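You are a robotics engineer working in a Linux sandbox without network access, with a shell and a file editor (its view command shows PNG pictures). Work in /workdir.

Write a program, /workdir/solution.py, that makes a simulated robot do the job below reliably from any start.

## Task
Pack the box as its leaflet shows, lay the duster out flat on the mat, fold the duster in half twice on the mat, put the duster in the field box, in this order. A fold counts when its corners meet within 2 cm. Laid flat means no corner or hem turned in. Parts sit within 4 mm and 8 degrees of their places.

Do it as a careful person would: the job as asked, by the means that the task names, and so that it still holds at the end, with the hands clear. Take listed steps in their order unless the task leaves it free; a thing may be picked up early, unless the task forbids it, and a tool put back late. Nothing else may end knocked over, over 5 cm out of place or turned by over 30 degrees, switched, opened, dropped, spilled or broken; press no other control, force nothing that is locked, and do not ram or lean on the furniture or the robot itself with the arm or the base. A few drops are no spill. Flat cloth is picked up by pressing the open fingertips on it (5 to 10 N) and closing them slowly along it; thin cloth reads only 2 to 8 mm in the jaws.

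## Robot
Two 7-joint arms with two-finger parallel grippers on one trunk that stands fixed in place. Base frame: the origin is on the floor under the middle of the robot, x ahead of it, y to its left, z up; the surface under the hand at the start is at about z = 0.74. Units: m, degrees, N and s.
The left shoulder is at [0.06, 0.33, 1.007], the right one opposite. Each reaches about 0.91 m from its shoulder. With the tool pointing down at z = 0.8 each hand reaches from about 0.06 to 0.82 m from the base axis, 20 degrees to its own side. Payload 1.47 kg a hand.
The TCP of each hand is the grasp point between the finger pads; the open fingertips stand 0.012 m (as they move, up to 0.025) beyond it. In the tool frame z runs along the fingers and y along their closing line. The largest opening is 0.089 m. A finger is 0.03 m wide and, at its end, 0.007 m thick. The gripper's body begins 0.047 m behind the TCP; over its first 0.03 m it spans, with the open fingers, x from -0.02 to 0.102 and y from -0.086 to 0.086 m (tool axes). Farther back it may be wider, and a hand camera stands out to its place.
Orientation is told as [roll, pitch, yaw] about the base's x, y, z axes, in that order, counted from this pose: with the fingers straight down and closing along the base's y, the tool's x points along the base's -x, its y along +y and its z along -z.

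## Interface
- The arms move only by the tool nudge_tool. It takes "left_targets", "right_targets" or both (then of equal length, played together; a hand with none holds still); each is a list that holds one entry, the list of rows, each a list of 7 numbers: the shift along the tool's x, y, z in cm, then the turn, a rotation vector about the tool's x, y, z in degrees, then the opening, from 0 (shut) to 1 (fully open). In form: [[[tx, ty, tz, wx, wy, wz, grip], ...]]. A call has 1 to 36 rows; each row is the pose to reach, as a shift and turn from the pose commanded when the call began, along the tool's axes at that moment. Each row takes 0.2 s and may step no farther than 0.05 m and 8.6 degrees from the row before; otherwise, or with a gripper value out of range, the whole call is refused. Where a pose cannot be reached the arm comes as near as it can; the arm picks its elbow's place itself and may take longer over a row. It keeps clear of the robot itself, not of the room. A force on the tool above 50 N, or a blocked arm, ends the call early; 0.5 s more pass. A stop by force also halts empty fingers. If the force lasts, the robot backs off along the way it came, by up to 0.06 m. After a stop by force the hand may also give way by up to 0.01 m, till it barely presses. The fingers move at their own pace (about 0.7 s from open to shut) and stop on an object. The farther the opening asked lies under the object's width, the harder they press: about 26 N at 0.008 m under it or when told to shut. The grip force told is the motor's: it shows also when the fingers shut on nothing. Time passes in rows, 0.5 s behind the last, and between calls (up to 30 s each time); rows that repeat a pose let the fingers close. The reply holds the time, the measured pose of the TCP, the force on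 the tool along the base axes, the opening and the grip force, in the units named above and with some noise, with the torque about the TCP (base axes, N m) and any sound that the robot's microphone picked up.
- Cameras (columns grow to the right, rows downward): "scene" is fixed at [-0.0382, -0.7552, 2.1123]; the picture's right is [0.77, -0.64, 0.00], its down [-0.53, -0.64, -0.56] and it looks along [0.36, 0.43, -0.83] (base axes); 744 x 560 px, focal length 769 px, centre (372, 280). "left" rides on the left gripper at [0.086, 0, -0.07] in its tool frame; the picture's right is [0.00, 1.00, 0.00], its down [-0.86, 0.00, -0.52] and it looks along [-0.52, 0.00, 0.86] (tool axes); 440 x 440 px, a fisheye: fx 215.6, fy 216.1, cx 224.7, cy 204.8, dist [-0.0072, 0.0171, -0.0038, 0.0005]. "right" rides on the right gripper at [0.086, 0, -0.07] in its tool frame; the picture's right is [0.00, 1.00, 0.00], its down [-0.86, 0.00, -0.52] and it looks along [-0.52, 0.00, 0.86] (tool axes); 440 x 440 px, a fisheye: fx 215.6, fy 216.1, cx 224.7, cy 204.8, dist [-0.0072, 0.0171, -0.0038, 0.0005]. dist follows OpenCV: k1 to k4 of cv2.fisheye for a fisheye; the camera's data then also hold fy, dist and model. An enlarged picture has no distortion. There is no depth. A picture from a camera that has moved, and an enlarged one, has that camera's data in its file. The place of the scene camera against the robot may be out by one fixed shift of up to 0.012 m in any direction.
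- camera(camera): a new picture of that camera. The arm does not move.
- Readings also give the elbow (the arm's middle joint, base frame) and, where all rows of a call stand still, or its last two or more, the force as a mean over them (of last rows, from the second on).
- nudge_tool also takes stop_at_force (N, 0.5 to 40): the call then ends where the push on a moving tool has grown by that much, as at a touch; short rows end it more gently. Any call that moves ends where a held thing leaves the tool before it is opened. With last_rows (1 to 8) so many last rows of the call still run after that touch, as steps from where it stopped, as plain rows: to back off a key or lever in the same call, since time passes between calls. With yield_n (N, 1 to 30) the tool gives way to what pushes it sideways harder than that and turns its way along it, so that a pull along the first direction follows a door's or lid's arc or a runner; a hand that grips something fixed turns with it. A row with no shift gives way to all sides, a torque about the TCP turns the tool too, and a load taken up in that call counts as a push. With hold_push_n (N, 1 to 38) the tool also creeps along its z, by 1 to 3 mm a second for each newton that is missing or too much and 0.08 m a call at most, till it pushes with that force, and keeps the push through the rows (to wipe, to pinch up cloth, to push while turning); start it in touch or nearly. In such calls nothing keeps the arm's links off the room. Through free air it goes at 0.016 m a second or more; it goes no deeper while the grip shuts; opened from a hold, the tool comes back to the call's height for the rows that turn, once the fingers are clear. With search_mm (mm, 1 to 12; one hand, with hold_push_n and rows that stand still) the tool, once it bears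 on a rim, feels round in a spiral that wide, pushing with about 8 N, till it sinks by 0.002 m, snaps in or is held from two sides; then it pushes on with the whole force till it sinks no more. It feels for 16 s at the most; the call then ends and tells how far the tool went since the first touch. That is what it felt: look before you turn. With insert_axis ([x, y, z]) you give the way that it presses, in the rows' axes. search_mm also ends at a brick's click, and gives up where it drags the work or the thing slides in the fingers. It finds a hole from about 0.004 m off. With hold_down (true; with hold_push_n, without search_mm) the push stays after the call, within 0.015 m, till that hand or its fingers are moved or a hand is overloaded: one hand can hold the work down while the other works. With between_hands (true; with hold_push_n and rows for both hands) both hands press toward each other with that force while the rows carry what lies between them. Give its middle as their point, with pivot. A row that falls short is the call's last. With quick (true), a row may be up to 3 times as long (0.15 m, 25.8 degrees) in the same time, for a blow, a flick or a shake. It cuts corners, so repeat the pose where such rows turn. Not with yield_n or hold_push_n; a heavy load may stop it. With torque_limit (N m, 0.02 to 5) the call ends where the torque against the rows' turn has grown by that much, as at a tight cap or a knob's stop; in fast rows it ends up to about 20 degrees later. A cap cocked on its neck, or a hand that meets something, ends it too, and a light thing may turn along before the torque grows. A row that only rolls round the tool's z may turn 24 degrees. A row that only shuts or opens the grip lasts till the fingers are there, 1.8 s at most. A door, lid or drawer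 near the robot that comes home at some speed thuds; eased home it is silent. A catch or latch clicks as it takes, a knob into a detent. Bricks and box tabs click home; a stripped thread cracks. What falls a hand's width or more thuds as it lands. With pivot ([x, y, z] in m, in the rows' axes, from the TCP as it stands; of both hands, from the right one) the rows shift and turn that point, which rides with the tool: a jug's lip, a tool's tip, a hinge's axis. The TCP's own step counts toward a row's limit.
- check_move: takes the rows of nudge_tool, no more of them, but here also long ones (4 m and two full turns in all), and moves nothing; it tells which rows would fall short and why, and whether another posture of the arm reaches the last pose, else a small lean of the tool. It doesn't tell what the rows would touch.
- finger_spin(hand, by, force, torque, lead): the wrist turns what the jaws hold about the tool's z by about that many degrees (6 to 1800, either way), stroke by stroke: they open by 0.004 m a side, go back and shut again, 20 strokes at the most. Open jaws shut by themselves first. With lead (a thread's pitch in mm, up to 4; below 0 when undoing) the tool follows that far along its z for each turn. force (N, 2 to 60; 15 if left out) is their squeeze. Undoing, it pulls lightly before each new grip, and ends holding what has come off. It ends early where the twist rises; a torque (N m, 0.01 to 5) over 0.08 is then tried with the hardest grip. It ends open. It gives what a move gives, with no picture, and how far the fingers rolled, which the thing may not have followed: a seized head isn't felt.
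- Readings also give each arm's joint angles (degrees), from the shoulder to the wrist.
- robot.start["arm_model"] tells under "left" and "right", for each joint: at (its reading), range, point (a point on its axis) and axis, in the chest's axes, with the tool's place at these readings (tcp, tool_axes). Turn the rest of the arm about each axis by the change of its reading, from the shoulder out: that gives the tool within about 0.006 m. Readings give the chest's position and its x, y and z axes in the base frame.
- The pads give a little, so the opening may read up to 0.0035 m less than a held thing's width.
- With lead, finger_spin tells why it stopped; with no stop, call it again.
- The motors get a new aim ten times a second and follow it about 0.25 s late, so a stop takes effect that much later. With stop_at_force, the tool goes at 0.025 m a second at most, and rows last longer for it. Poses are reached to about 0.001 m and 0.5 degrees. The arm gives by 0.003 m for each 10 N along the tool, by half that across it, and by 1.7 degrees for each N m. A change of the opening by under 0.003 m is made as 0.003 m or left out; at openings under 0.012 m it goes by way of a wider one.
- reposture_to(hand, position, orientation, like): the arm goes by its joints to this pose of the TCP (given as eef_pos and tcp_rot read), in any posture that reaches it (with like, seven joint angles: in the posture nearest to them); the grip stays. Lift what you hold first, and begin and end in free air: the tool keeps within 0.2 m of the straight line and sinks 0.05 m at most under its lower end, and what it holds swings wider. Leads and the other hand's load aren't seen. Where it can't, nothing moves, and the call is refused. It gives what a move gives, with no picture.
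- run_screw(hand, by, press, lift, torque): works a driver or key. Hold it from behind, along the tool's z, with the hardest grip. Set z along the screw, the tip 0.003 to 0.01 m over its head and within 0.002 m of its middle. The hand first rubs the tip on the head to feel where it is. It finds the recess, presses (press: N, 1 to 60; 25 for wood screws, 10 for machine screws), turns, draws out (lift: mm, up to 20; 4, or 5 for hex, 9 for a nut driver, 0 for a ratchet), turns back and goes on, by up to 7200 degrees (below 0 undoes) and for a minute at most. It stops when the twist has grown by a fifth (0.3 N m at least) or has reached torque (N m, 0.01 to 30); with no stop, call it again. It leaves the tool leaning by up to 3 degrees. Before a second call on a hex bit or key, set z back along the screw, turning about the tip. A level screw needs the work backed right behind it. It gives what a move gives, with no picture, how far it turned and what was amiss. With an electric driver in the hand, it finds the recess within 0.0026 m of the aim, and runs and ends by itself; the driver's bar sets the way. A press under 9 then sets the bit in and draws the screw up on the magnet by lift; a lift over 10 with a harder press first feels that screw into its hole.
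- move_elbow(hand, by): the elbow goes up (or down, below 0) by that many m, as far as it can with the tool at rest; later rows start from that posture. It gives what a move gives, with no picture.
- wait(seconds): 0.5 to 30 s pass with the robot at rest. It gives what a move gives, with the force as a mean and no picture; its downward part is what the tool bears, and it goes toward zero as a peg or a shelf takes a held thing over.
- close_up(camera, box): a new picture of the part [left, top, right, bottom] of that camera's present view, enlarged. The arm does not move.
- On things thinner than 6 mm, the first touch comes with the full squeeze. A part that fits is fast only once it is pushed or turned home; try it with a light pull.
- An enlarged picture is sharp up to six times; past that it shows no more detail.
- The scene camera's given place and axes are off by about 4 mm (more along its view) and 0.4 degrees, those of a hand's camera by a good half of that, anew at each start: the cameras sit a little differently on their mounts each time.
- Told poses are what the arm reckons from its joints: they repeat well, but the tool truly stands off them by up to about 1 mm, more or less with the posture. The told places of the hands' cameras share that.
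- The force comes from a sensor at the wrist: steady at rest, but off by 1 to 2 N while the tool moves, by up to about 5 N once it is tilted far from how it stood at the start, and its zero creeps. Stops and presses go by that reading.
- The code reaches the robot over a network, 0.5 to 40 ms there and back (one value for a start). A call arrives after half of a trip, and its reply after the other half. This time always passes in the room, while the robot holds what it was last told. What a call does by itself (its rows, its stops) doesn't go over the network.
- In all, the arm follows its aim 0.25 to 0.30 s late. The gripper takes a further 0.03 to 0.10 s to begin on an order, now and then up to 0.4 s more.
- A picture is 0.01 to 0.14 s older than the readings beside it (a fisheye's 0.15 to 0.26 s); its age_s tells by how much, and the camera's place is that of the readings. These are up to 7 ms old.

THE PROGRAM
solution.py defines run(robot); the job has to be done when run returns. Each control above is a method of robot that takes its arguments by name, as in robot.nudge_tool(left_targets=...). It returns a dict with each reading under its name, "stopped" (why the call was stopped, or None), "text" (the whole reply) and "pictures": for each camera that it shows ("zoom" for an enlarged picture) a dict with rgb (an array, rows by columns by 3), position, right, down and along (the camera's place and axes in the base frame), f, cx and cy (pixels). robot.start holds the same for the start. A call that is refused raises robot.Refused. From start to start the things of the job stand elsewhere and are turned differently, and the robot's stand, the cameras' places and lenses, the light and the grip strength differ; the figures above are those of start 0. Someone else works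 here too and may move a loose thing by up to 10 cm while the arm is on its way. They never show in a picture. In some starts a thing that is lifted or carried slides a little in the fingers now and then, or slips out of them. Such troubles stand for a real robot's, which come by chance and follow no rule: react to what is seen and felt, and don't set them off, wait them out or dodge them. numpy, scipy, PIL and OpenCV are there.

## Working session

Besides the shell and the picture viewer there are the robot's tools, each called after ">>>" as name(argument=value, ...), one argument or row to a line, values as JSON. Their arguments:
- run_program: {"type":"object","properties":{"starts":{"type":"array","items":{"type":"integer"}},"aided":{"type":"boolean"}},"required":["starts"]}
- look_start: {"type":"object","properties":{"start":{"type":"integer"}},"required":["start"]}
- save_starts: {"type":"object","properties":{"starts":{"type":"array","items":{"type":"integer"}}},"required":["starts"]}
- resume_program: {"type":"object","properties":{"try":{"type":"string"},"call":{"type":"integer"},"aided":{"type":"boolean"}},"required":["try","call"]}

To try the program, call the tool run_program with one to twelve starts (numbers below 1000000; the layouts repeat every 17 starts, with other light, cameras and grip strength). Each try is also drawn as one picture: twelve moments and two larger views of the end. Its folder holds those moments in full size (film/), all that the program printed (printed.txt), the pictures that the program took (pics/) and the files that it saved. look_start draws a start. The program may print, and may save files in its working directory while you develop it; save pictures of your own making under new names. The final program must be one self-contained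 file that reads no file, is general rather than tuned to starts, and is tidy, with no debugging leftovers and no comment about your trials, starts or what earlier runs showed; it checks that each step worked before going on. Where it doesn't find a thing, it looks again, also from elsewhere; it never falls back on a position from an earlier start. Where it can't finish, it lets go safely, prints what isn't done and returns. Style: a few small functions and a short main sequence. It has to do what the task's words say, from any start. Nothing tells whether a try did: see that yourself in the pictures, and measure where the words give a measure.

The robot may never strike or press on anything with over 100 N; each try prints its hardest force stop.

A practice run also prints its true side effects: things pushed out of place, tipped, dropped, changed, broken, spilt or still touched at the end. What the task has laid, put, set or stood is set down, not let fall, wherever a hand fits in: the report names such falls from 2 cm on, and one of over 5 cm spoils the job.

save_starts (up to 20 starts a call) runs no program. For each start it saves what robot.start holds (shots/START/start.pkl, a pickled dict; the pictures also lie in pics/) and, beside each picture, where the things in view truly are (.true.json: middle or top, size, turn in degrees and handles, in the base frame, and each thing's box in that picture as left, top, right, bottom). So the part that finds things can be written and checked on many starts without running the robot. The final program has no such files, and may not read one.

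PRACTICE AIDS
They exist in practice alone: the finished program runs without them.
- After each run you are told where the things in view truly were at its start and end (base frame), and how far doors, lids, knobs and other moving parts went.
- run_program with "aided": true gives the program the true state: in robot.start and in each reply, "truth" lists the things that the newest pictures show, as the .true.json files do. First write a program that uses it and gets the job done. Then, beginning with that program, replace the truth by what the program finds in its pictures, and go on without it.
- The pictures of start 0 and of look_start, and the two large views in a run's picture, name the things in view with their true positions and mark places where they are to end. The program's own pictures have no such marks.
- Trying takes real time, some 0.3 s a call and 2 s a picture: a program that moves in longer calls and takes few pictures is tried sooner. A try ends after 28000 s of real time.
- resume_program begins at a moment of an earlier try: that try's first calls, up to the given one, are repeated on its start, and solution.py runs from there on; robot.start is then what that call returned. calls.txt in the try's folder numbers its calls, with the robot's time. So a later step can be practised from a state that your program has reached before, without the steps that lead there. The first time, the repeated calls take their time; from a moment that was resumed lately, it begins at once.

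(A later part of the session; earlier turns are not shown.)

View /workdir/tmp/m.png

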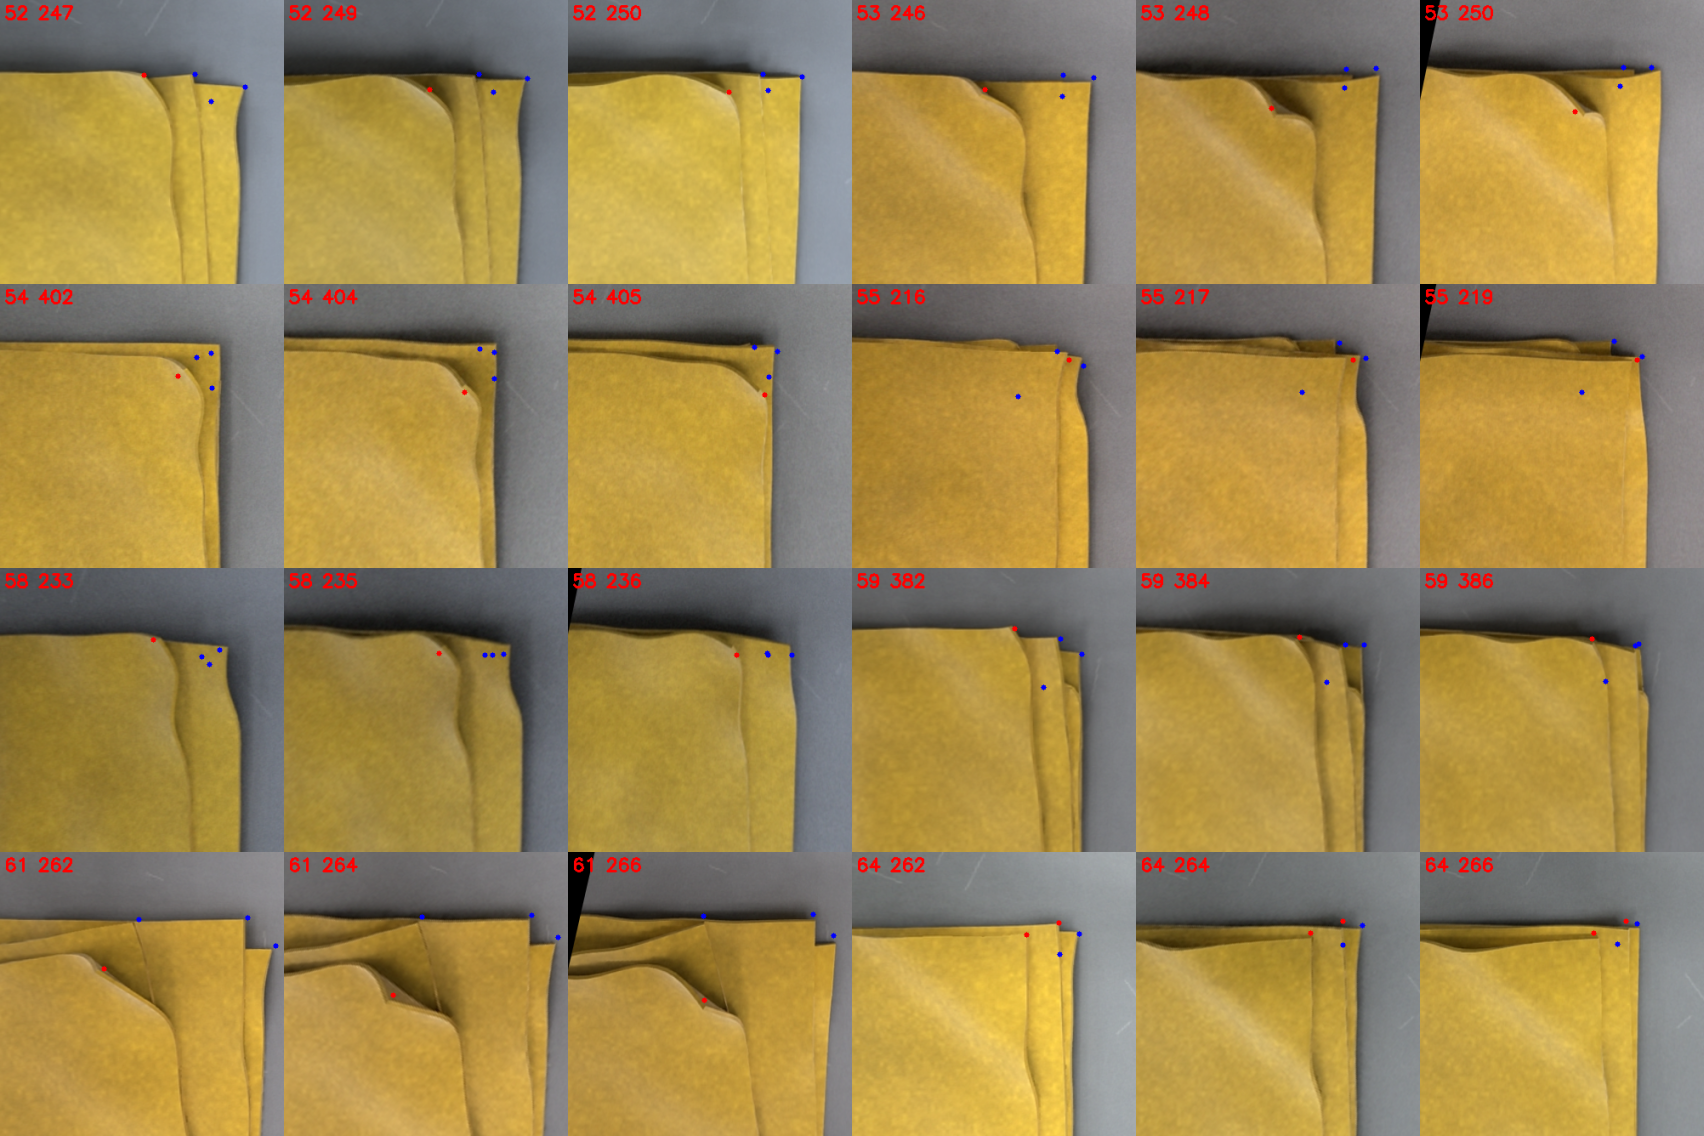

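```bash
cd /workdir/dev; wc -l *.py | tail -60; cat cloth.py
```

```text
    19 t_held.py
    17 t_inbox.py
     9 t_keep.py
     8 t_mat.py
    10 t_mat2.py
    21 t_part.py
    17 t_plan.py
    18 t_plan2.py
    21 t_reach.py
    18 t_rec.py
    19 t_sc.py
    17 t_sc2.py
    20 t_slot.py
    22 t_sv.py
    30 t_sv2.py
    17 t_sv3.py
    13 t_sv4.py
    33 t_top.py
    21 t_wb.py
    10 t_x.py
    10 tile.py
    20 tools.py
    43 x.py
    52 x1.py
   112 x10.py
   103 x11.py
    24 x12.py
    33 x13.py
    48 x14.py
    36 x15.py
    40 x16.py
    38 x17.py
    42 x18.py
    38 x19.py
    31 x2.py
    41 x20.py
    39 x21.py
    42 x22.py
    10 x23.py
    26 x24.py
    39 x25.py
    40 x26.py
    37 x27.py
     9 x28.py
    21 x29.py
    53 x3.py
    27 x30.py
    22 x31.py
    33 x32.py
    46 x33.py
    12 x34.py
    39 x35.py
    54 x36.py
    52 x4.py
    70 x5.py
    45 x6.py
    62 x7.py
    67 x8.py
    78 x9.py
 11001 total


# ---------------------------------------------------------------- handling the duster

PLEAT = 0.0017                      # the least that the jaws read with a pleat between them


class OutOfReach(Trouble):
    """The duster lies where the hands cannot work on it."""


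class Nip:
    """A pinch that shuts on a point, along a heading. If it pushes, the finger ahead stands still and the other does the way."""

    def __init__(self, point, heading, yaw, opening=0.5, push=False, leans=(0, 0)):
        self.point, self.heading, self.opening, self.push, self.leans = point, heading, opening, push, leans
        self.yaw = yaw + wrap(heading + 90 - yaw, 180)

    def at(self, shut):
        lean = np.interp(shut, np.linspace(0, 1, len(self.leans)), self.leans)
        opening = self.opening * (1 - shut)
        back = self.push * opening * FULL_OPEN / 2 + (LOW - TABLE) * np.radians(lean)
        return pose([*(self.point - back * unit(self.heading)), LOW + 0.003 - retreat(opening)], self.yaw, lean * unit(self.heading), opening)


def tip_nip(tip, heading, yaw, depth=0.037, opening=0.5, leans=(0, 0)):
    """Pushes a tip of the cloth up against the finger that stands `depth` behind it."""
    return Nip(tip + depth * unit(heading), heading, yaw, opening, True, leans)


def aim(point, yaw, lean):
    """The pose that puts the shut fingertips at a point."""
    return pose(point - orient(yaw, lean)[:, 2] * (LOW - TABLE), yaw, lean)


def shifted(q, heading, by, up=0.0):
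    return q + [*(by * unit(heading)), up, 0, 0, 0, 0]


def apart(a, b):
    """Whether the two hands have room at these poses."""
    way = unit(bearing(b - a))
    return (hull(b) @ way).min() - (hull(a) @ way).max() > 0.005 or dist(a[:3], b[:3]) > 0.22


class Strip:
    """The folded duster as seen from two opposite sides, in whose mean the camera's errors cancel."""

    def __init__(self, views, size):
        a, b = (view.fit(size, free=True) for view in views)
        self.along = wrap(a.angle + wrap(b.angle - a.angle, 180) / 2, 180)
        self.rect = Rect(*(a.centre + b.centre) / 2, self.along, *(a.size + b.size) / 2)
        self.rims = [(view.rim - rect.centre) @ self.rect.axes.T for view, rect in zip(views, (a, b))]
        self.stray = min(abs(rect.outside(view.rim)).max() for view, rect in zip(views, (a, b)))

    def middle(self, side, beyond):
        """The point this far beyond the middle of the right (0) or the left (1) long side."""
        rim, sign, half = np.vstack(self.rims), 2 * side - 1, self.rect.size / 2
        ends = [rim[(end * rim[:, 0] > 0.8 * half[0]) & (abs(rim[:, 1]) < half[1] - 0.02)] for end in (-1, 1)]
        u = np.mean([np.polyval(np.polyfit(end[:, 1], end[:, 0], 1), sign * half[1]) for end in ends])
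        v = np.median(rim[(abs(rim[:, 0] - u) < 0.03) & (sign * rim[:, 1] > 0), 1])
        return self.rect.centre + [u, v + sign * beyond] @ self.rect.axes


class Duster:
    def __init__(self, arms, mat):
        self.arms, self.mat = arms, np.asarray(mat)
        self.y = max(0.03, mat[1] - 0.025)
        self.plan = Plan(self.mat + [0.03, 0], (0.33, 0.36), TABLE + 0.004)
        self.allowed = self.plan.points[..., 1] > mat[1] - 0.312

    # ---- looking

    def parked(self, hand):
        return pose([0.55, self.mat[1] + 0.32, 1.02] if hand == 'left' else [0.42, self.mat[1] - 0.38, 1.02], 180, grip=1)

    def viewpoint(self, hand, centre, height, yaw=None):
        yaw = 180 + 90 * SIDE[hand] if yaw is None else yaw
        return reaching(hand, [*(centre - 0.04 * unit(yaw)), height], yaw, 1)

    def look(self, hand, centre, half):
        pic = self.arms.zoom(hand, square(centre, half))
        if max(half) < 0.26 and half[0] == half[1]: keep('measure', pic, self.arms)  # debug
        return Outline(pic, self.plan, self.allowed)

    def survey(self, centre=None, half=(0.29, 0.31), height=1.12, yaw=None):
        centre = self.mat + [0.02, 0] if centre is None else centre
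        self.arms.aim_camera({'left': self.viewpoint('left', centre, height, yaw), 'right': self.parked('right')})
        return self.look('left', centre, half)

    def measure(self, centre, size):
        """The duster's rectangle, as the mean of two opposite views in which the camera's errors cancel, and how far its outline strays."""
        half = [np.hypot(*size) / 2 + 0.02] * 2
        turns = (90, 270) if self.arms.now('left')[3] < 180 else (270, 90)
        views = [self.survey(centre, half, 0.9 + size[0] / 2, yaw) for yaw in turns]
        strip = Strip(views, size)
        show('measure', draw(views[1], rect=strip.rect)[100:600, 100:640])  # debug
        note('MEASURE', strip.rect.centre, strip.rect.size, round(strip.along, 1), 'stray', round(strip.stray, 4))  # debug
        return strip

    def hang_length(self, holder):
        arms = self.arms
        top = arms.pos(holder) + (LOW - TABLE) * arms.axes(holder)[:, 2]
        pic = arms.picture(OTHER[holder])
        across = unit(bearing(top - pic['position']) + 90)
        u, z = np.meshgrid(np.arange(-0.13, 0.13, 0.002), np.arange(top[2], TABLE - 0.06, -0.002))
        points = np.dstack([top[0] + u * across[0], top[1] + u * across[1], z])
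        mask = largest(sample(pic, points, yellowness(pic['rgb'])) > 0.13)
        return max(0.22, top[2] - z[mask].min(initial=top[2]))

    # ---- pinching, carrying and letting go

    def in_reach(self, hand, q):
        """Whether the hand can work in this pose, clear of its own shoulder and of what stands round the mat."""
        body = hull(q) - self.mat
        by_the_parts = body[:, 0].min() < 0.04 and body[:, 0].max() > -0.05
        # Close to its shoulder an arm swings its elbow out, the left one toward the wall beside the mat.
        closest = max(0.21, 0.275 - 0.5 * self.mat[1]) if hand == 'left' else 0.21
        return (q[0] > 0.215 and abs(q[1] - self.mat[1]) < 0.29 and body[:, 0].max() < 0.285
                and not (by_the_parts and body[:, 1].min() < -0.325)
                and dist(q[:2], SHOULDER[hand][:2]) > closest and wrist_span(hand, [*q[:2], 0.86]) < 0.645)

    def carry(self, ways, holders, **options):
        arrived = self.arms.move(ways, **options)
        if any(self.arms.width(h) < 0.0008 for h in holders):
            raise Trouble('the duster slipped')
        if not arrived and 'stop_at_force' not in options:
            raise Trouble('a hand was stopped on its way')

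    def lift_off(self, hands):
        self.arms.move({h: [self.arms.now(h) + 0.09 * UP] for h in hands})

    def touch(self, poses, force):
        if not all(self.in_reach(h, q) and apart(q, poses.get(OTHER[h], self.arms.now(OTHER[h]))) for h, q in poses.items()):
            raise OutOfReach('the place is out of reach')
        self.carry({h: [q + 0.09 * UP] for h, q in poses.items()}, (), quick=True)
        for hand in poses:
            self.arms.lift_elbow(hand, 0.055)
        self.carry({h: [q + 0.02 * UP, q] for h, q in poses.items()}, ())
        self.arms.send({h: [q] * 4 for h, q in poses.items()}, hold_push_n=force)

    def rub(self, nips, stages, force):
        """Works the fingers along the cloth under a light press."""
        sunk = {h: self.arms.pos(h)[2] - nip.at(round(stages[0]))[2] for h, nip in nips.items()}
        self.arms.send({h: [nip.at(t) + [*(0.0006 * (i % 2) * (not nip.push) * unit(nip.yaw)), sunk[h], 0, 0, 0, 0] for i, t in enumerate(stages)]
                        for h, nip in nips.items()}, hold_push_n=force)

    def pinch(self, nips, force=6):
        """Pinches the cloth; tells which hands came up empty."""
        self.touch({h: nip.at(0) for h, nip in nips.items()}, force)
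        self.rub(nips, np.r_[np.linspace(0.1, 1, 10), 1], force)
        note('widths', {h: self.arms.width(h) for h in nips})  # debug
        return [h for h in nips if self.arms.width(h) < PLEAT]

    def unpinch(self, nips):
        """Lets go by the reverse of the pinch, which draws the pleat flat again."""
        self.arms.send({h: [nip.at(1)] * 4 for h, nip in nips.items()}, hold_push_n=5)
        self.rub(nips, np.linspace(0.85, 0, 8), 5)
        self.lift_off(nips)

    def take(self, hands, find):
        """Pinches the tips that find(hand) names as (point, inward heading, yaw), trying deeper after a miss."""
        for depth, opening, force in ((0.037, 0.5, 6), (0.042, 0.55, 10), (0.055, 0.5, 8)):
            hands = self.pinch({h: tip_nip(*find(h), depth, opening) for h in hands}, force)
            if not hands:
                return
            self.arms.move({h: [self.arms.now(h) + 0.03 * UP] for h in hands})
        raise Trouble('the pinch does not take')

    def release(self, hands, gap=0.17):
        arms = self.arms
        arms.move({h: [arms.but(h, grip=arms.width(h) / FULL_OPEN + gap)] for h in hands})
        arms.move({h: [arms.now(h) + 0.09 * UP] for h in hands}, step=0.03)

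    def plough(self, outward, hover):
        """Lets go of corners: opens outward under a light press, then strokes the pleat out just above the cloth."""
        arms = self.arms
        arms.send({h: [arms.now(h) - 0.004 * UP] * 4 for h in outward}, hold_push_n=3)
        arms.send({h: [arms.now(h) + [*(unit(b) * t * FULL_OPEN / 2), -retreat(t), 0, 0, 0, t] for t in (0.1, 0.17, 0.25, 0.32, 0.4, 0.4)]
                   for h, b in outward.items()}, hold_push_n=3)
        strokes = {h: arms.now(h) + hover * UP for h in outward}
        for h, q in strokes.items():
            ends = (q + [*(d * unit(outward[h])), 0, 0, 0, 0, 0] for d in (0.055, 0.045, 0.035, 0.025, 0.015))
            strokes[h] = [q, next((end for end in ends if self.in_reach(h, end)), q)]
        arms.move(strokes, step=0.007)
        self.lift_off(outward)

    def let_go(self):
        """Parks the empty hands, and sets down on the mat whatever the others still hold."""
        arms = self.arms
        full = [h for h in HANDS if arms.grip[h] < 0.05 and arms.width(h) > 0.0008]
        for h in HANDS * 2:
            arms.lift_elbow(h)
            if h not in full and dist(arms.pos(h), self.parked(h)[:3]) > 0.02:
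                q = arms.but(h, grip=max(0.25, arms.grip[h]))
                q = shifted(q, bearing(q - arms.now(OTHER[h])), 0.04 * (not apart(q, arms.now(OTHER[h]))), 0.015)
                arms.move({h: [q, np.r_[max(q[0], 0.3), q[1], max(q[2], 0.95), q[3:]], self.parked(h)]})
        if full:
            middle = np.mean([arms.pos(h) for h in full], 0)
            above = {h: arms.now(h) + max(0, 0.95 - middle[2]) * UP for h in full}
            arms.move({h: [q, q + [0.46 - middle[0], self.y - middle[1], min(0, 1.1 - middle[2]), 0, 0, 0, 0]] for h, q in above.items()})
            arms.move({h: [arms.but(h, [*arms.pos(h)[:2], LOW + 0.02], lean=(0, 0))] for h in full})
            self.release(full)

    def pair(self, legs, width, yaws):
        """Ways for both hands, `width` apart, through legs of (middle, height, bearing of their line)."""
        return {h: [reaching(h, [*(middle + SIDE[h] * width / 2 * unit(line)), LOW + height], yaws[h]) for middle, height, line in legs]
                for h in HANDS}

    def hoist(self, middle, height, line, yaws):
        """Lifts the cloth as it lies between the hands, and carries it to hang at this place; returns their distance."""
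        left, right = (self.arms.now(h) for h in HANDS)
        width, was = dist(left[:2], right[:2]) + 0.003, line + wrap(bearing(left - right) - line)
        first = np.clip((left + right)[:2] / 2, [0.33, self.y - 0.1], [0.58, self.y + 0.1])
        ways = {h: [] for h in HANDS}
        for t in np.linspace(0, 1, 2 + int(abs(line - was) / 12)):
            turned = {h: q[3] + (yaws[h] - q[3]) * t for h, q in zip(HANDS, (left, right))}
            for h, way in self.pair([(first + (middle - first) * t, height, was + (line - was) * t)], width, turned).items():
                ways[h] += way
        self.carry(ways, HANDS, step=0.035)
        return width

    def stretch(self, middle, height, span, yaws):
        """Hangs the cloth from both hands and pulls it taut from about this span; returns the true span."""
        place = [(middle, height, 90)]
        self.carry(self.pair(place, span - 0.03, yaws), HANDS, step=0.04)
        self.carry(self.pair(place, span + 0.07, yaws), HANDS, step=0.003, stop_at_force=2.0)
        note('stretched', round(span, 3), round(dist(self.arms.pos('left'), self.arms.pos('right')), 3))  # debug
        return dist(self.arms.pos('left')[:2], self.arms.pos('right')[:2]) - 0.006

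    def lay(self, start, end, hang, width, yaws, line=90):
        """Lowers the hanging cloth while drawing it out on the mat."""
        way = unit(bearing(end - start))
        self.carry(self.pair([(start, hang + 0.005, line), (start + 0.06 * way, hang - 0.025, line),
                              (end - 0.035 * way, 0.02, line), (end, 0.005, line)], width, yaws), HANDS, step=0.025)

    def runway(self, hang):
        """The near and the far end of the hands' way when they lay out cloth that hangs this long."""
        return np.array([np.interp(hang, (0.29, 0.38), (0.31, 0.245)), self.y]), np.array([0.65, self.y])

    # ---- laying out flat

    def grab(self, outline, middle):
        """Takes the duster with one hand, by a tip or in its middle."""
        spots = [(p + 0.025 * unit(heading), angle * 0.001 - dist(p, outline.centre) + 5 * max(0, p[0] - 0.64))
                 for p, heading, angle in outline.tips(widest=170)] + [(outline.centre, -1 if middle else 1)]
        choices = [(cost + 0.2 * wrist_span(h, [*p, 0.87]), h, Nip(p, 0, 180 + 20 * SIDE[h], 0.6)) for p, cost in spots for h in HANDS]
        choices = [c for c in choices if self.in_reach(c[1], c[2].at(0))]
        if not choices:
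            raise Trouble('the duster lies out of reach')
        _, hand, nip = min(choices, key=lambda c: c[0])
        show('heap', draw(outline, [nip.point]))  # debug
        self.arms.move({OTHER[hand]: [self.parked(OTHER[hand])]}, quick=True)
        if self.pinch({hand: nip}, 8):
            raise Trouble('the pinch does not take')
        return hand
< truncated lines 318-363 >
...*arms.pos(holder)[:2], LOW + 0.03], lean=(0, 0))]}, HANDS)
            self.release([holder])
            holder = OTHER[holder]
        yaws, (near, far) = dict.fromkeys(HANDS, 180), self.runway(0.29)
        self.lay(far, near, 0.24, self.stretch(far, 0.27, length - 0.06, yaws), yaws)
        self.release(['right'], 0.45)
        self.take(['right'], lambda _: self.third_corner())
        span = dist(arms.pos('left')[:2], arms.pos('right')[:2])
        hang, yaws = 0.29 if span > 0.3 else 0.38, {'left': 225, 'right': 315}
        width = self.stretch(far, hang + 0.025, span, yaws)
        # Turning the other face down once lets a half that rides on top fall open.
        self.carry(self.pair([(near, 0.07, 90), (near + [0.03, 0], hang + 0.04, 90), (far, hang + 0.025, 90)], width, yaws), HANDS, step=0.04)
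        self.lay(far, self.runway(hang)[0], hang, width, yaws)
        self.plough({h: 135 * SIDE[h] for h in HANDS}, 0.002)

    def holds(self, outline, flip):
        """Ways to take the duster by a side, as (flaw, {hand: (tip, heading, yaw)}, the hands' turns, hanging length, way of laying)."""
        for flaw, p, q, length in outline.sides():
            facing = wrap(bearing(q - p) - 90)
            near = abs(facing) > 125
            skew = wrap(facing - 180 * near)
            tips, turns = {}, {}
            for h, tip in zip(HANDS, (p, q) if near else (q, p)):
                heading = skew - SIDE[h] * (45 if near else 135)
                turns[h] = flip * SIDE[h] * (90 if near else -90) - skew
                ends = [[x, self.y + SIDE[h] * length / 2] for x in (0.27, 0.65)]
                yaws = [y for y in heading + 90 + 180 * np.arange(-2, 4) if self.in_reach(h, tip_nip(tip, heading, y).at(0))]
                strains = {y: max(wrist_turn(h, tip, y), *(wrist_turn(h, e, y + turns[h]) for e in ends)) for y in yaws}
                if strains and min(strains.values()) < 155:
                    tips[h] = (tip, heading, min(strains, key=strains.get))
            if len(tips) == 2 and abs(skew) < 110:
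                yield flaw, tips, turns, 0.29 if length > 0.35 else 0.38, -1 if near != flip else 1

    def redraw(self, tips, turns, hang, way):
        """Hangs the duster by the two corners of a side and draws it out again."""
        self.take(HANDS, tips.get)
        yaws = {h: self.arms.now(h)[3] + turns[h] for h in HANDS}
        start, end = np.array(self.runway(hang)[::way]) + [0.02 * (way < 0), 0]
        self.lay(start, end, hang, self.hoist(start, hang + 0.03, 90, yaws), yaws)
        self.plough({h: SIDE[h] * (90 - 45 * way) for h in HANDS}, 0.002)

    def iron(self, outline, rect):
        """Sets the shut fingers behind untidy corners, two at a time, and sweeps one finger out over each."""
        arms = self.arms
        for inward in ((135, 45) if rect.centre[0] > 0.46 else (45, 135)):
            poses, sweeps, worst = {}, {}, 0
            for h in HANDS:
                u = unit(wrap(rect.angle, 90) - SIDE[h] * inward)
                corner = min(rect.corners(), key=lambda c: c @ u)
                gap = dist(corner, outline.nearest(corner))
                depth, worst = np.clip(2 * gap + 0.03, 0.075, 0.14), max(worst, gap)
                for yaw in (180 + 20 * SIDE[h], 180 + 110 * SIDE[h], 180 - 70 * SIDE[h]):
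                    end = Nip(corner + 0.03 * u, bearing(u), yaw).at(1)
                    if h not in poses and self.in_reach(h, end) and wrist_turn(h, end, end[3]) < 155:
                        poses[h], sweeps[h] = Nip(corner + depth * u, bearing(u), yaw).at(1), u * (0.03 - depth)
            if poses and (worst > 0.006 or outline.area < 0.985 * DUSTER.prod()):
                self.touch(poses, 4)
                arms.send({h: [arms.now(h) + [*(sweeps[h] * t), -retreat(t), 0, 0, 0, t] for t in np.r_[np.linspace(0.15, 1, 13), 1]]
                           for h in poses}, hold_push_n=4)
                self.lift_off(poses)

    def lay_flat(self, last=None):
        """Works on the duster until it shows its whole outline; returns its rectangle."""
        redraws, bias = 0, 0
        for attempt in range(14):
            try:
                outline = self.survey()
                share = outline.area / DUSTER.prod()
                rect = outline.fit(DUSTER, free=share > 0.96)
                gap, stray = outline.corner_gaps(rect).max(), abs(rect.outside(outline.rim)).max()
                report(self, outline, rect, str(last))  # debug
                allowed = (0.011 if last == 'ironed' else 0.008) + 0.005 * (attempt > 5 and share > 1)
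                flat = last != 'misplaced' and share > 0.975 and stray < allowed + 0.002 and gap < allowed
                # With the wrong face up, a limp corner would end under the folded duster, where it cannot be smoothed out.
                bias += np.clip(outline.bias(rect), -0.012, 0.012) * (share > 0.97)
                wrong_face = bias < -0.007 and attempt < 10
                flip = wrong_face or redraws % 3 == 2
                hold = min(self.holds(outline, flip), key=lambda c: c[0], default=None)
                if flat and not (wrong_face and hold):
                    return rect
                if self.arms.state['time_s'] > CAP: break  # debug
                was, last = last, 'failed'
                if share > 0.93 and not flat and was not in ('ironed', 'misplaced'):
                    self.iron(outline, rect)
                    last = 'ironed'
                elif hold and share > (0.5 if was == 'unfurled' and hold[0] < 0.04 else 0.6) and was != 'failed':
                    redraws += 1
                    note('HOLD', round(hold[0], 3), hold[2:])  # debug
                    show('hold', draw(outline, [t[0] for t in hold[1].values()])[40:640, 60:660])  # debug
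                    self.redraw(*hold[1:])
                    last, bias = 'redrawn', np.clip(-bias, -0.012, 0.012) if flip else bias
                else:
                    bias = 0
                    self.unfurl(self.grab(outline, attempt % 2))
                    last = 'unfurled'
            except Trouble as trouble:
                note('TROUBLE', trouble)  # debug
                self.let_go()
        raise Trouble('the duster does not lie flat')

    # ---- folding

    def check_fold(self, centre, size):
        strip = self.measure(centre, size)
        meet(self.arms, 'fold', strip.rect)  # debug
        if strip.stray > 0.025 or (abs(strip.rect.size - size) > 0.025).any():
            raise Trouble('the edges of the fold do not meet')
        return strip

    def first_fold(self, rect):
        """Lifts the duster by both ends of its long middle line and lays the hanging halves down together."""
        for force in (6, 10, 14):
            flat = self.measure(rect.centre, DUSTER)
            rect = flat.rect
            line = 55 + wrap(rect.angle - 55, 180)
            ends = {h: rect.centre + SIDE[h] * (rect.size[0] / 2 - 0.014) * unit(line) for h in HANDS}
            nips = {h: Nip(ends[h], line + 90, line + 180) for h in HANDS}
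            if not self.in_reach('left', nips['left'].at(0)):
                nips['left'] = Nip(ends['left'], line + 90, line)
            trace(self.arms, 'flat', line, ends)  # debug
            if not self.pinch(nips, force):
                break
            self.unpinch(nips)
        else:
            raise Trouble('the pinch does not take')
        trace(self.arms, 'pinch1', line, ends)  # debug
        centre, way = np.array([0.457, max(0.02, self.mat[1] - 0.1)]), unit(102)
        yaws, start = {h: nip.yaw - line + 12 for h, nip in nips.items()}, centre - 0.145 * way
        width = self.hoist(start, 0.16, 12, yaws)
        trace(self.arms, 'hang1', 12)  # debug
        self.lay(start, centre + 0.06 * way, 0.135, width, yaws, 12)
        self.release(HANDS)
        return self.check_fold(centre, DUSTER * [1.01, 0.51])

    def pinch_strip(self, strip, hover, force):
        """Pinches the middle of the crease and, pushing the upper layer's edge aside, that of the lower layer at the open side."""
        arms = self.arms
        nips = {h: Nip(strip.middle(side, beyond) + lead * unit(strip.along), strip.along, strip.along + 180 + 90 * SIDE[h])
                for h, side, beyond, lead in (('left', 1, -0.045, 0.005), ('right', 0, 0.004, 0.003))}
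        trace(arms, 'strip', strip.along, {h: nip.point for h, nip in nips.items()})  # debug
        left, right = (nips[h].at(0) for h in HANDS)
        beside = shifted(right, strip.along - 90, 0.025)
        self.carry({'left': [left + 0.09 * UP], 'right': [beside + 0.09 * UP]}, (), quick=True)
        self.carry({'left': [left + 0.02 * UP], 'right': [beside + 0.02 * UP, beside]}, ())
        arms.send({'right': [beside] * 5}, hold_push_n=2.5)
        rise = (arms.pos('right')[2] - beside[2] + hover) * UP
        note('TOUCH', arms.pos('right')[2], arms.force('right'))  # debug
        arms.send({'right': [beside + 0.008 * UP]})
        arms.move({'right': [beside + rise, right + rise]}, step=0.005)
        arms.move({'left': [left]})
        arms.send({'left': [left] * 4, 'right': [arms.now('right')] * 4}, hold_push_n=force)
        self.rub(nips, np.r_[np.linspace(0.1, 1, 10), 1], force)
        trace(arms, 'pinch2', strip.along, {h: nip.point for h, nip in nips.items()})  # debug
        note('widths', {h: self.arms.width(h) for h in nips})  # debug
        return nips

    def second_fold(self, strip):
        """Lifts the strip by its middle and lays the hanging halves down together."""
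        for hover, force in ((0.003, 7), (0.004, 10), (0.003, 10)):
            nips = self.pinch_strip(strip, hover, force)
            if all(self.arms.width(h) > PLEAT for h in HANDS):
                break
            self.unpinch(nips)
            strip = self.check_fold(strip.rect.centre, DUSTER * [1.01, 0.51])
        else:
            raise Trouble('the pinch does not take')
        arms, along, across = self.arms, unit(strip.along), unit(strip.along + 90)
        spots = {'left': nips['left'].point, 'right': nips['right'].point - 0.005 * across}

        def way(hand, legs, tip=0):
            return [aim(np.r_[spots[hand] + u * along, TABLE + z], nips[hand].yaw, lean * along + tip * across) for u, z, lean in legs]
        top = (0.19, 0.22, 0)
        self.carry({h: way(h, [(0, 0.09, 0), (0.01, 0.22, 0), top]) for h in HANDS}, HANDS, step=0.028)
        trace(self.arms, 'lifted', strip.along)  # debug
        # The upper layer's edge catches in the right jaws and hangs too high; tipping them draws it out.
        for tip in (22, 30):
            self.carry({'right': way('right', [top] * 3, tip) + way('right', [top])}, HANDS)
        trace(self.arms, 'hang2', strip.along)  # debug
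        note('widths', {h: self.arms.width(h) for h in nips})  # debug
        legs = (0.17, 0.205, 10), (0.095, 0.16, 25), (0.025, 0.1, 30), (-0.055, 0.025, 25), (-0.09, 0.018, 22)
        self.carry({h: way(h, legs) for h in HANDS}, HANDS, step=0.025)
        trace(self.arms, 'down', strip.along)  # debug
        arms.move({h: [arms.but(h, grip=0.25)] for h in HANDS})
        arms.move({h: [shifted(arms.now(h), strip.along, -0.02, 0.03), shifted(arms.now(h), strip.along, 0, 0.11) * [1, 1, 1, 1, 0, 0, 1]] for h in HANDS}, step=0.02)
        return self.check_fold(strip.rect.centre + 0.01 * along, DUSTER * 0.51)

    def smooth(self, packet):
        """Holds the folded duster down by its first crease and strokes the top layer's slack out to the open side."""
        arms, rect = self.arms, packet.rect
        spot = lambda v: [*(rect.at(0.72, 0) + v * rect.axes[1]), LOW + 0.008]
        poses = {'left': pose(spot(rect.size[1] / 2 + 0.003), packet.along + 270), 'right': pose(spot(-0.03), packet.along + 90)}
        self.touch(poses, 3)
        arms.send({'left': [arms.now('left')] * 4}, hold_push_n=10, hold_down=True)
        q = arms.now('right')
        arms.send({'right': [shifted(q, packet.along - 85, t) for t in np.linspace(0.004, 0.04, 9)]}, hold_push_n=3)
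        self.lift_off(HANDS)

    # ---- stowing

    def seen_in(self, bay):
        """The points, 2 mm apart, at which the duster shows in and around the box's bay."""
        self.arms.aim_camera({'right': self.viewpoint('right', bay.centre + [0.02, 0.03], 1.06)})
        pic, plan = self.arms.zoom('right', square(bay.centre, (0.14, 0.17))), Plan(bay.centre, (0.13, 0.16), TABLE + 0.018, 0.002)
        show('box', pic['rgb'])  # debug
        yellow = sample(pic, plan.points, yellowness(pic['rgb']))
        return plan.points[largest(ndimage.binary_opening(yellow > max(0.185, 0.83 * np.percentile(yellow, 90))))][:, :2]

    def stow(self, packet, bay):
        """Lifts the folded duster by its crease, with one finger on the mat behind it, and draws it into the box."""
        arms, rect = self.arms, packet.rect
        arms.move({'left': [self.parked('left')]}, quick=True)
        nip = Nip(rect.at(-1, 0) + 0.03 * rect.axes[0], packet.along, 90, 0.5, True, (6, 8, 12, 20))
        if self.pinch({'right': nip}, 8):
            raise Trouble('the pinch does not take')
        top, way = rect.centre + 0.05 * rect.axes[0], bay.axes[1]
        self.carry({'right': [pose([*p, LOW + z], nip.yaw) for p, z in ((nip.point + 0.01 * rect.axes[0], 0.06), (top, 0.21), (top, 0.25))]}, ['right'], step=0.028)
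        note('widths', arms.width('right'))  # debug
        trace(arms, 'carried', packet.along)  # debug
        legs = (0.25, 0.22, 0), (0.12, 0.21, 0), (0.03, 0.175, 0), (-0.03, 0.12, 5), (-0.085, 0.02, 10)
        self.carry({'right': [pose([*(bay.at(-0.05, 0) + y * way), LOW + z], 180 + bay.angle, (lean, 0)) for y, z, lean in legs]}, ['right'], step=0.025)
        self.release(['right'])
        arms.move({'right': [arms.now('right') + 0.08 * UP]})
        seen = self.seen_in(bay)
        share = len(seen) * 0.002 ** 2 / DUSTER.prod()
        note('INBOX', round(share, 3), len(seen) and round(bay.outside(seen).max(), 4))  # debug
        meet(arms, 'stowed')  # debug
        if not 0.21 < share < 0.31 or bay.outside(seen).max() > 0.01:
            raise Trouble('the duster does not lie folded in the box')

    def fetch(self, bay):
        """Takes the duster back to the mat if it lies in the box."""
        seen = self.seen_in(bay)
        seen = seen[(bay.outside(seen) < -0.035) & (seen[:, 0] < bay.centre[0] + 0.012)]
        if len(seen) > 200:
            arms, nip = self.arms, Nip(seen[np.argmin(np.linalg.norm(seen - seen.mean(0), axis=1))], bay.angle, 90)
            self.carry({'right': [nip.at(0) + 0.2 * UP, nip.at(0) + 0.06 * UP]}, ())
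            arms.move({'right': [nip.at(0)]}, stop_at_force=3)
            arms.send({'right': [arms.now('right')] * 4}, hold_push_n=8)
            self.rub({'right': nip}, np.r_[np.linspace(0.1, 1, 10), 1], 8)
            self.carry({'right': [pose([*nip.point, 1], nip.yaw), reaching('right', [0.38, bay.centre[1] + 0.15, 1.2], nip.yaw)]}, ['right'], step=0.03)
        self.let_go()
```

```bash
cd /workdir/dev; cat main.py; cat x36.py; cat mk.sh; cat debug.py; cat guard.py
```

```text
# ---------------------------------------------------------------- the job

PATIENCE = 2400                     # seconds after which the duster is not begun anew


def fold_and_stow(duster, packer, undone):
    """Lays the duster out, folds it and puts it in the box, beginning anew where a step goes wrong."""
    steps, last = undone[:], None
    while True:
        try:
            undone[:], bay = steps, None
            rect = duster.lay_flat(last)
            undone.pop(0)
            duster.smooth(packet := duster.second_fold(duster.first_fold(rect)))
            packer.locate_box()
            packet = duster.check_fold(packet.rect.centre, DUSTER * 0.51)
            undone.pop(0)
            duster.stow(packet, bay := packer.bay())
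            undone.pop(0)
            return
        except Trouble as trouble:
            note('TROUBLE', trouble)  # debug
            if duster.arms.state['time_s'] > CAP: raise  # debug
            if duster.arms.state['time_s'] > PATIENCE:
                raise
            last = 'misplaced' if isinstance(trouble, OutOfReach) else None
            duster.let_go()
            if bay:
                duster.fetch(bay)


def run(robot):
    undone = ['packing the box', 'laying the duster flat', 'folding it twice', 'putting it in the box']
    arms, duster = Arms(robot), None
    try:
        mat = locate_mat(arms)
        duster, packer = Duster(arms, mat), Packer(arms, mat)
        arms.move({'left': [duster.parked('left')]}, quick=True)
        packer.pack()
        undone.pop(0)
        note('PACKED', arms.state['time_s'])  # debug
        fold_and_stow(duster, packer, undone)
    except Trouble as trouble:
        print(f"Stopped, as {trouble}. Not done: {', '.join(undone)}.")
        if duster:
            duster.let_go()


CAP = 300


def own(d, along, order):
    T = truth_of(d.arms)
    C = np.array(T[0]['own_corners'])
    return C


def views(d, corner, along, name):
    for yaw, back in ((along + 90, 0.01), (along + 135, 0.03), (along + 180, 0.01)):
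        d.arms.aim_camera({'right': pose([*(corner - back * unit(yaw)), 0.85], yaw, grip=1), 'left': d.parked('left')})
        keep(name, d.arms.zoom('right', square(corner - 0.025 * unit(along - 45), (0.06, 0.06), TABLE + 0.01)), d.arms)
        _KEPT[-1]['along'] = along
        show('corner', _KEPT[-1]['pic']['rgb'])


def run(robot):
    arms = Arms(robot)
    mat = locate_mat(arms)
    d, packer = Duster(arms, mat), Packer(arms, mat)
    force = (2.5, 4)[variant(robot, 2)]
    note('VARIANT', force)
    try:
        strip = d.first_fold(d.lay_flat())
        S = np.array(truth_of(arms)[0]['own_corners'])
        flat = [l for l in open('log.txt') if l.startswith('TRACE flat')][-1]
        F = np.array(eval(flat[flat.index('[['):flat.index(' hands')]))
        top = max(np.argsort(F[:, 1])[:2], key=lambda i: S[i, :2] @ unit(strip.along))
        packet = d.second_fold(strip)
        A = packet.rect.axes
        for k in range(3):
            views(d, packet.rect.at(1, -1), packet.along, 'corner')
            C = np.array(truth_of(arms)[0]['own_corners'])[:, :2]
            rest = np.delete(C, top, 0) @ A.T
            s = np.array([rest[:, 0].max() - 0.004, rest[:, 1].min() + 0.002]) - C[top] @ A.T
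            note('NUDGE', k, (s * 1000).round(1))
            if k == 2 or np.linalg.norm(s) < 0.004:
                break
            q = pose([*(C[top] + np.array([-0.036, 0.036]) @ A), LOW + 0.008], packet.along + 135)
            d.touch({'right': q}, force)
            q = arms.now('right')
            n = int(np.linalg.norm(s) / 0.003) + 1
            arms.send({'right': [q + [*(s @ A * t), 0, 0, 0, 0, 0] for t in np.r_[np.arange(1, n + 1) / n, 1]]}, hold_push_n=force)
            d.lift_off(['right'])
            trace(arms, 'nudged', packet.along)
        packer.locate_box()
        packet = d.check_fold(packet.rect.centre, DUSTER * 0.51)
        d.stow(packet, packer.bay())
    except Trouble as t:
        note('TROUBLE', t)
        d.let_go()
cd /workdir; cat dev/core.py dev/debug.py dev/see.py dev/fit.py dev/models.py dev/pack.py dev/cloth.py dev/$1 dev/guard.py > solution.py; python3 -m py_compile solution.py
import time as _time
np.set_printoptions(precision=3, suppress=True, linewidth=250)
_T0 = _time.time()
_LOG = open('log.txt', 'w')
def _things(r):
    t = r.get('truth')
    return [] if t is None else t['things'] if isinstance(t, dict) else t
def _find(r, name):
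    return [t for t in _things(r) if t['name'] == name]
_n = [0]
def note(*w):
    if w[0] == 'sent':
        r = w[1]
        extra = [l[:150] for l in r['text'].split('\n') if not l.startswith(('time_s', 'left_', 'right_', 'chest', 'left joints allow', 'right joints allow', 'stops so far'))]
        s = f"  [{_time.time()-_T0:.0f}s sim {r['time_s']}] {w[2]} rows " + ' | '.join(f"{h[0]} {r[h+'_eef_pos']} {r[h+'_tcp_rot']} F {r[h+'_force']} w {r[h+'_gripper_width']} e {np.round(r[h+'_elbow'],2).tolist()} q7 {r[h+'_joint angles'][6]:.0f}" for h in HANDS) + (f'\n  NOTE {extra}' if extra else '')
    elif w[0] == 'picture':
        d = _find(w[1], 'duster')
        s = "  picture" + (f" TRUTH {d[0]['own_corners']} open {d[0]['lies_open']} top {d[0]['top_z']}" if d else '')
    else:
        s = ' '.join(str(v) for v in w)
    _LOG.write(s + '\n'); _LOG.flush()
def show(name, im):
    _n[0] += 1
    cv2.imwrite(f'dbg{_n[0]:02d}_{name}.png', im[..., ::-1] if im.ndim == 3 else im)
def resumed(robot):
    if 'left' not in (robot.start.get('pictures') or {}):
        pics = {c: robot.camera(camera=c)['pictures'][c] for c in (*HANDS, 'scene')}
        robot.start['pictures'] = pics
def jaws(arms, h, name, r=0.045):
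    A = arms.axes(h); p = arms.pos(h)
    pts = [p + A @ [0, b * r, 0.015 + c * r] for b in (-1, 1) for c in (-1, 1)]
    cam = lens(arms, h); uv = project(cam, np.array([p + A @ [0, 0, 0.015]]))[0]; k = int(r / 0.12 * 216)
    reply = arms.robot.close_up(camera=h, box=[int(np.clip(v, 0, 440)) for v in (uv[0] - k, uv[1] - k, uv[0] + k, uv[1] + k)])
    note('picture', reply)
    show(name + h[0], reply['pictures']['zoom']['rgb'])
def spot(arms, h, p, name, r=0.05):
    pic = arms.zoom(h, [[p[0] + a * r, p[1] + b * r, TABLE] for a in (-1, 1) for b in (-1, 1)])
    show(name + h[0], pic['rgb'])
def draw(o, marks=(), rect=None):
    im = o.image.copy()
    px = lambda p: tuple(int(v) for v in ((np.asarray(p[:2]) - o.plan.origin) / o.plan.res)[::-1])
    for p in marks:
        cv2.circle(im, px(p), 7, (255, 0, 0), 2)
    if rect is not None:
        for p in rect.corners():
            cv2.circle(im, px(p), 2, (0, 0, 255), -1)
    return im[::-1, ::-1]
def variant(robot, n, salt=0):
    return int(abs(np.asarray(robot.start['pictures']['scene']['position']).sum()) * 1e4 // (1 + 6 * salt)) % n
def layout(robot):
    T = {0: [0.694, 0.086], 1: [0.592, 0.066], 2: [0.619, 0.193], 3: [0.666, 0.005], 4: [0.688, 0.021], 5: [0.691, 0.079], 6: [0.652, 0.01], 7: [0.58, 0.056], 8: [0.673, 0.103], 9: [0.575, 0.004], 10: [0.607, 0.083], 11: [0.612, 0.044], 13: [0.625, 0.031], 14: [0.607, 0.072], 15: [0.614, 0.017], 16: [0.622, 0.074]}
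    c = _find(robot.start, 'duster')[0]['centre'][:2]
    return min(T, key=lambda k: dist(T[k], c))
def truth_of(arms):
    return _find(arms.robot.close_up(camera='left', box=[0, 0, 440, 440]), 'duster') or _find(arms.robot.close_up(camera='right', box=[0, 0, 440, 440]), 'duster')
def report(d, o, rect, name):
    C = sorted(rect.corners(), key=lambda c: (c[0] < rect.centre[0], c[1] < rect.centre[1]))
    show(name, draw(o, rect=rect)[40:640, 60:660])
    T = truth_of(d.arms)
    note('REPORT', name, round(d.arms.state['time_s']), 's share', round(o.area / DUSTER.prod(), 3), 'off', round(1000 * abs(rect.outside(o.rim)).max()), 'bias', round(1000 * o.bias(rect)), 'gaps', [round(1000 * dist(c, o.nearest(c))) for c in C],
         *(('true', [round(1000 * min(dist(c, t[:2]) for t in T[0]['own_corners'])) - 6 for c in C], T[0]['lies_open'], T[0]['top_z']) if T else ()))
def meet(arms, name, rect=None):
    T = truth_of(arms)
    if T:
        C = np.array(T[0]['own_corners']); D = np.linalg.norm(C[:, None] - C, axis=2) * 1000
        note('STAGE', name, round(arms.state['time_s']), 's', *(() if rect is None else (rect.size.round(3),)), 'd', sorted(int(v) for v in D[np.triu_indices(4, 1)] if v < 200), 'top', T[0]['top_z'], 'open', T[0]['lies_open'])
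        note('corners', name, C.tolist())
        if max(D.ravel()) < 150: trace(arms, name, 90 if rect is None else rect.angle)
def side(arms, name, hands=HANDS, box=(125, 110, 325, 310)):
    ims = []
    for h in hands:
        reply = arms.robot.close_up(camera=h, box=list(box))
        ims.append(reply['pictures']['zoom']['rgb'])
    T = _find(reply, 'duster')
    note('SIDE', name, {h: arms.width(h) for h in HANDS}, T and T[0]['own_corners'])
    show(name, np.hstack(ims))
import pickle as _pickle
_KEPT = []
_LAST = [[]]
_note0 = note
def note(*w):
    if w[0] == 'picture':
        _LAST[0] = _things(w[1])
    _note0(*w)
def keep(name, pic, arms):
    _KEPT.append(dict(name=name, pic={k: v for k, v in pic.items() if not (isinstance(v, np.ndarray) and v.ndim == 2)}, pos=arms.pos('right'), axes=arms.axes('right'), width=arms.width('right'), things=_LAST[0], time=arms.state['time_s']))
    _pickle.dump(_KEPT, open('data.pkl', 'wb'))
def truth_near(kind, place):
    T = [t for t in _LAST[0] if t['name'] == kind.name]
    if not T:
        return None
    c = put(place, [0, 0, kind.size[2] / 2])
    t = min(T, key=lambda t: dist(t['centre'], c))
    return 'true-est', np.round((t['centre'] - c) * 1000, 1).tolist(), 'yaw', 0 if kind.round else round(wrap(t['yaw'] - bearing(place[:, 0]), 180 if kind is PACK else 360), 1), 'tilt', t['tilt']
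def trace(arms, name, along, points=None):
    T = truth_of(arms)
    if T:
        points = points or {h: arms.pos(h)[:2] for h in HANDS}
        C = np.array(T[0]['own_corners']); A = np.array([unit(along), unit(along + 90)]); o = (points['left'] + points['right']) / 2
        note('TRACE', name, round(along, 1), (np.c_[(C[:, :2] - o) @ A.T, C[:, 2] - TABLE] * 1000).round().astype(int).tolist(), 'hands', [((points[h] - o) @ A.T * 1000).round(1).tolist() for h in HANDS])
def study(d, packet):
    corner = packet.rect.at(1, -1)
    for yaw in (90, 140):
        d.arms.aim_camera({'right': pose([*(corner - 0.0 * unit(yaw + 180)), 0.85], yaw, grip=1), 'left': d.parked('left')})
        keep('corner', d.arms.zoom('right', square(corner, (0.045, 0.045))), d.arms)
        show('corner', _KEPT[-1]['pic']['rgb'])


_run = run
def run(robot):
    try:
        _run(robot)
    except Exception:
        import traceback
        note(traceback.format_exc())
        print('EXC', traceback.format_exc().strip().split('\n')[-1][:100])
```

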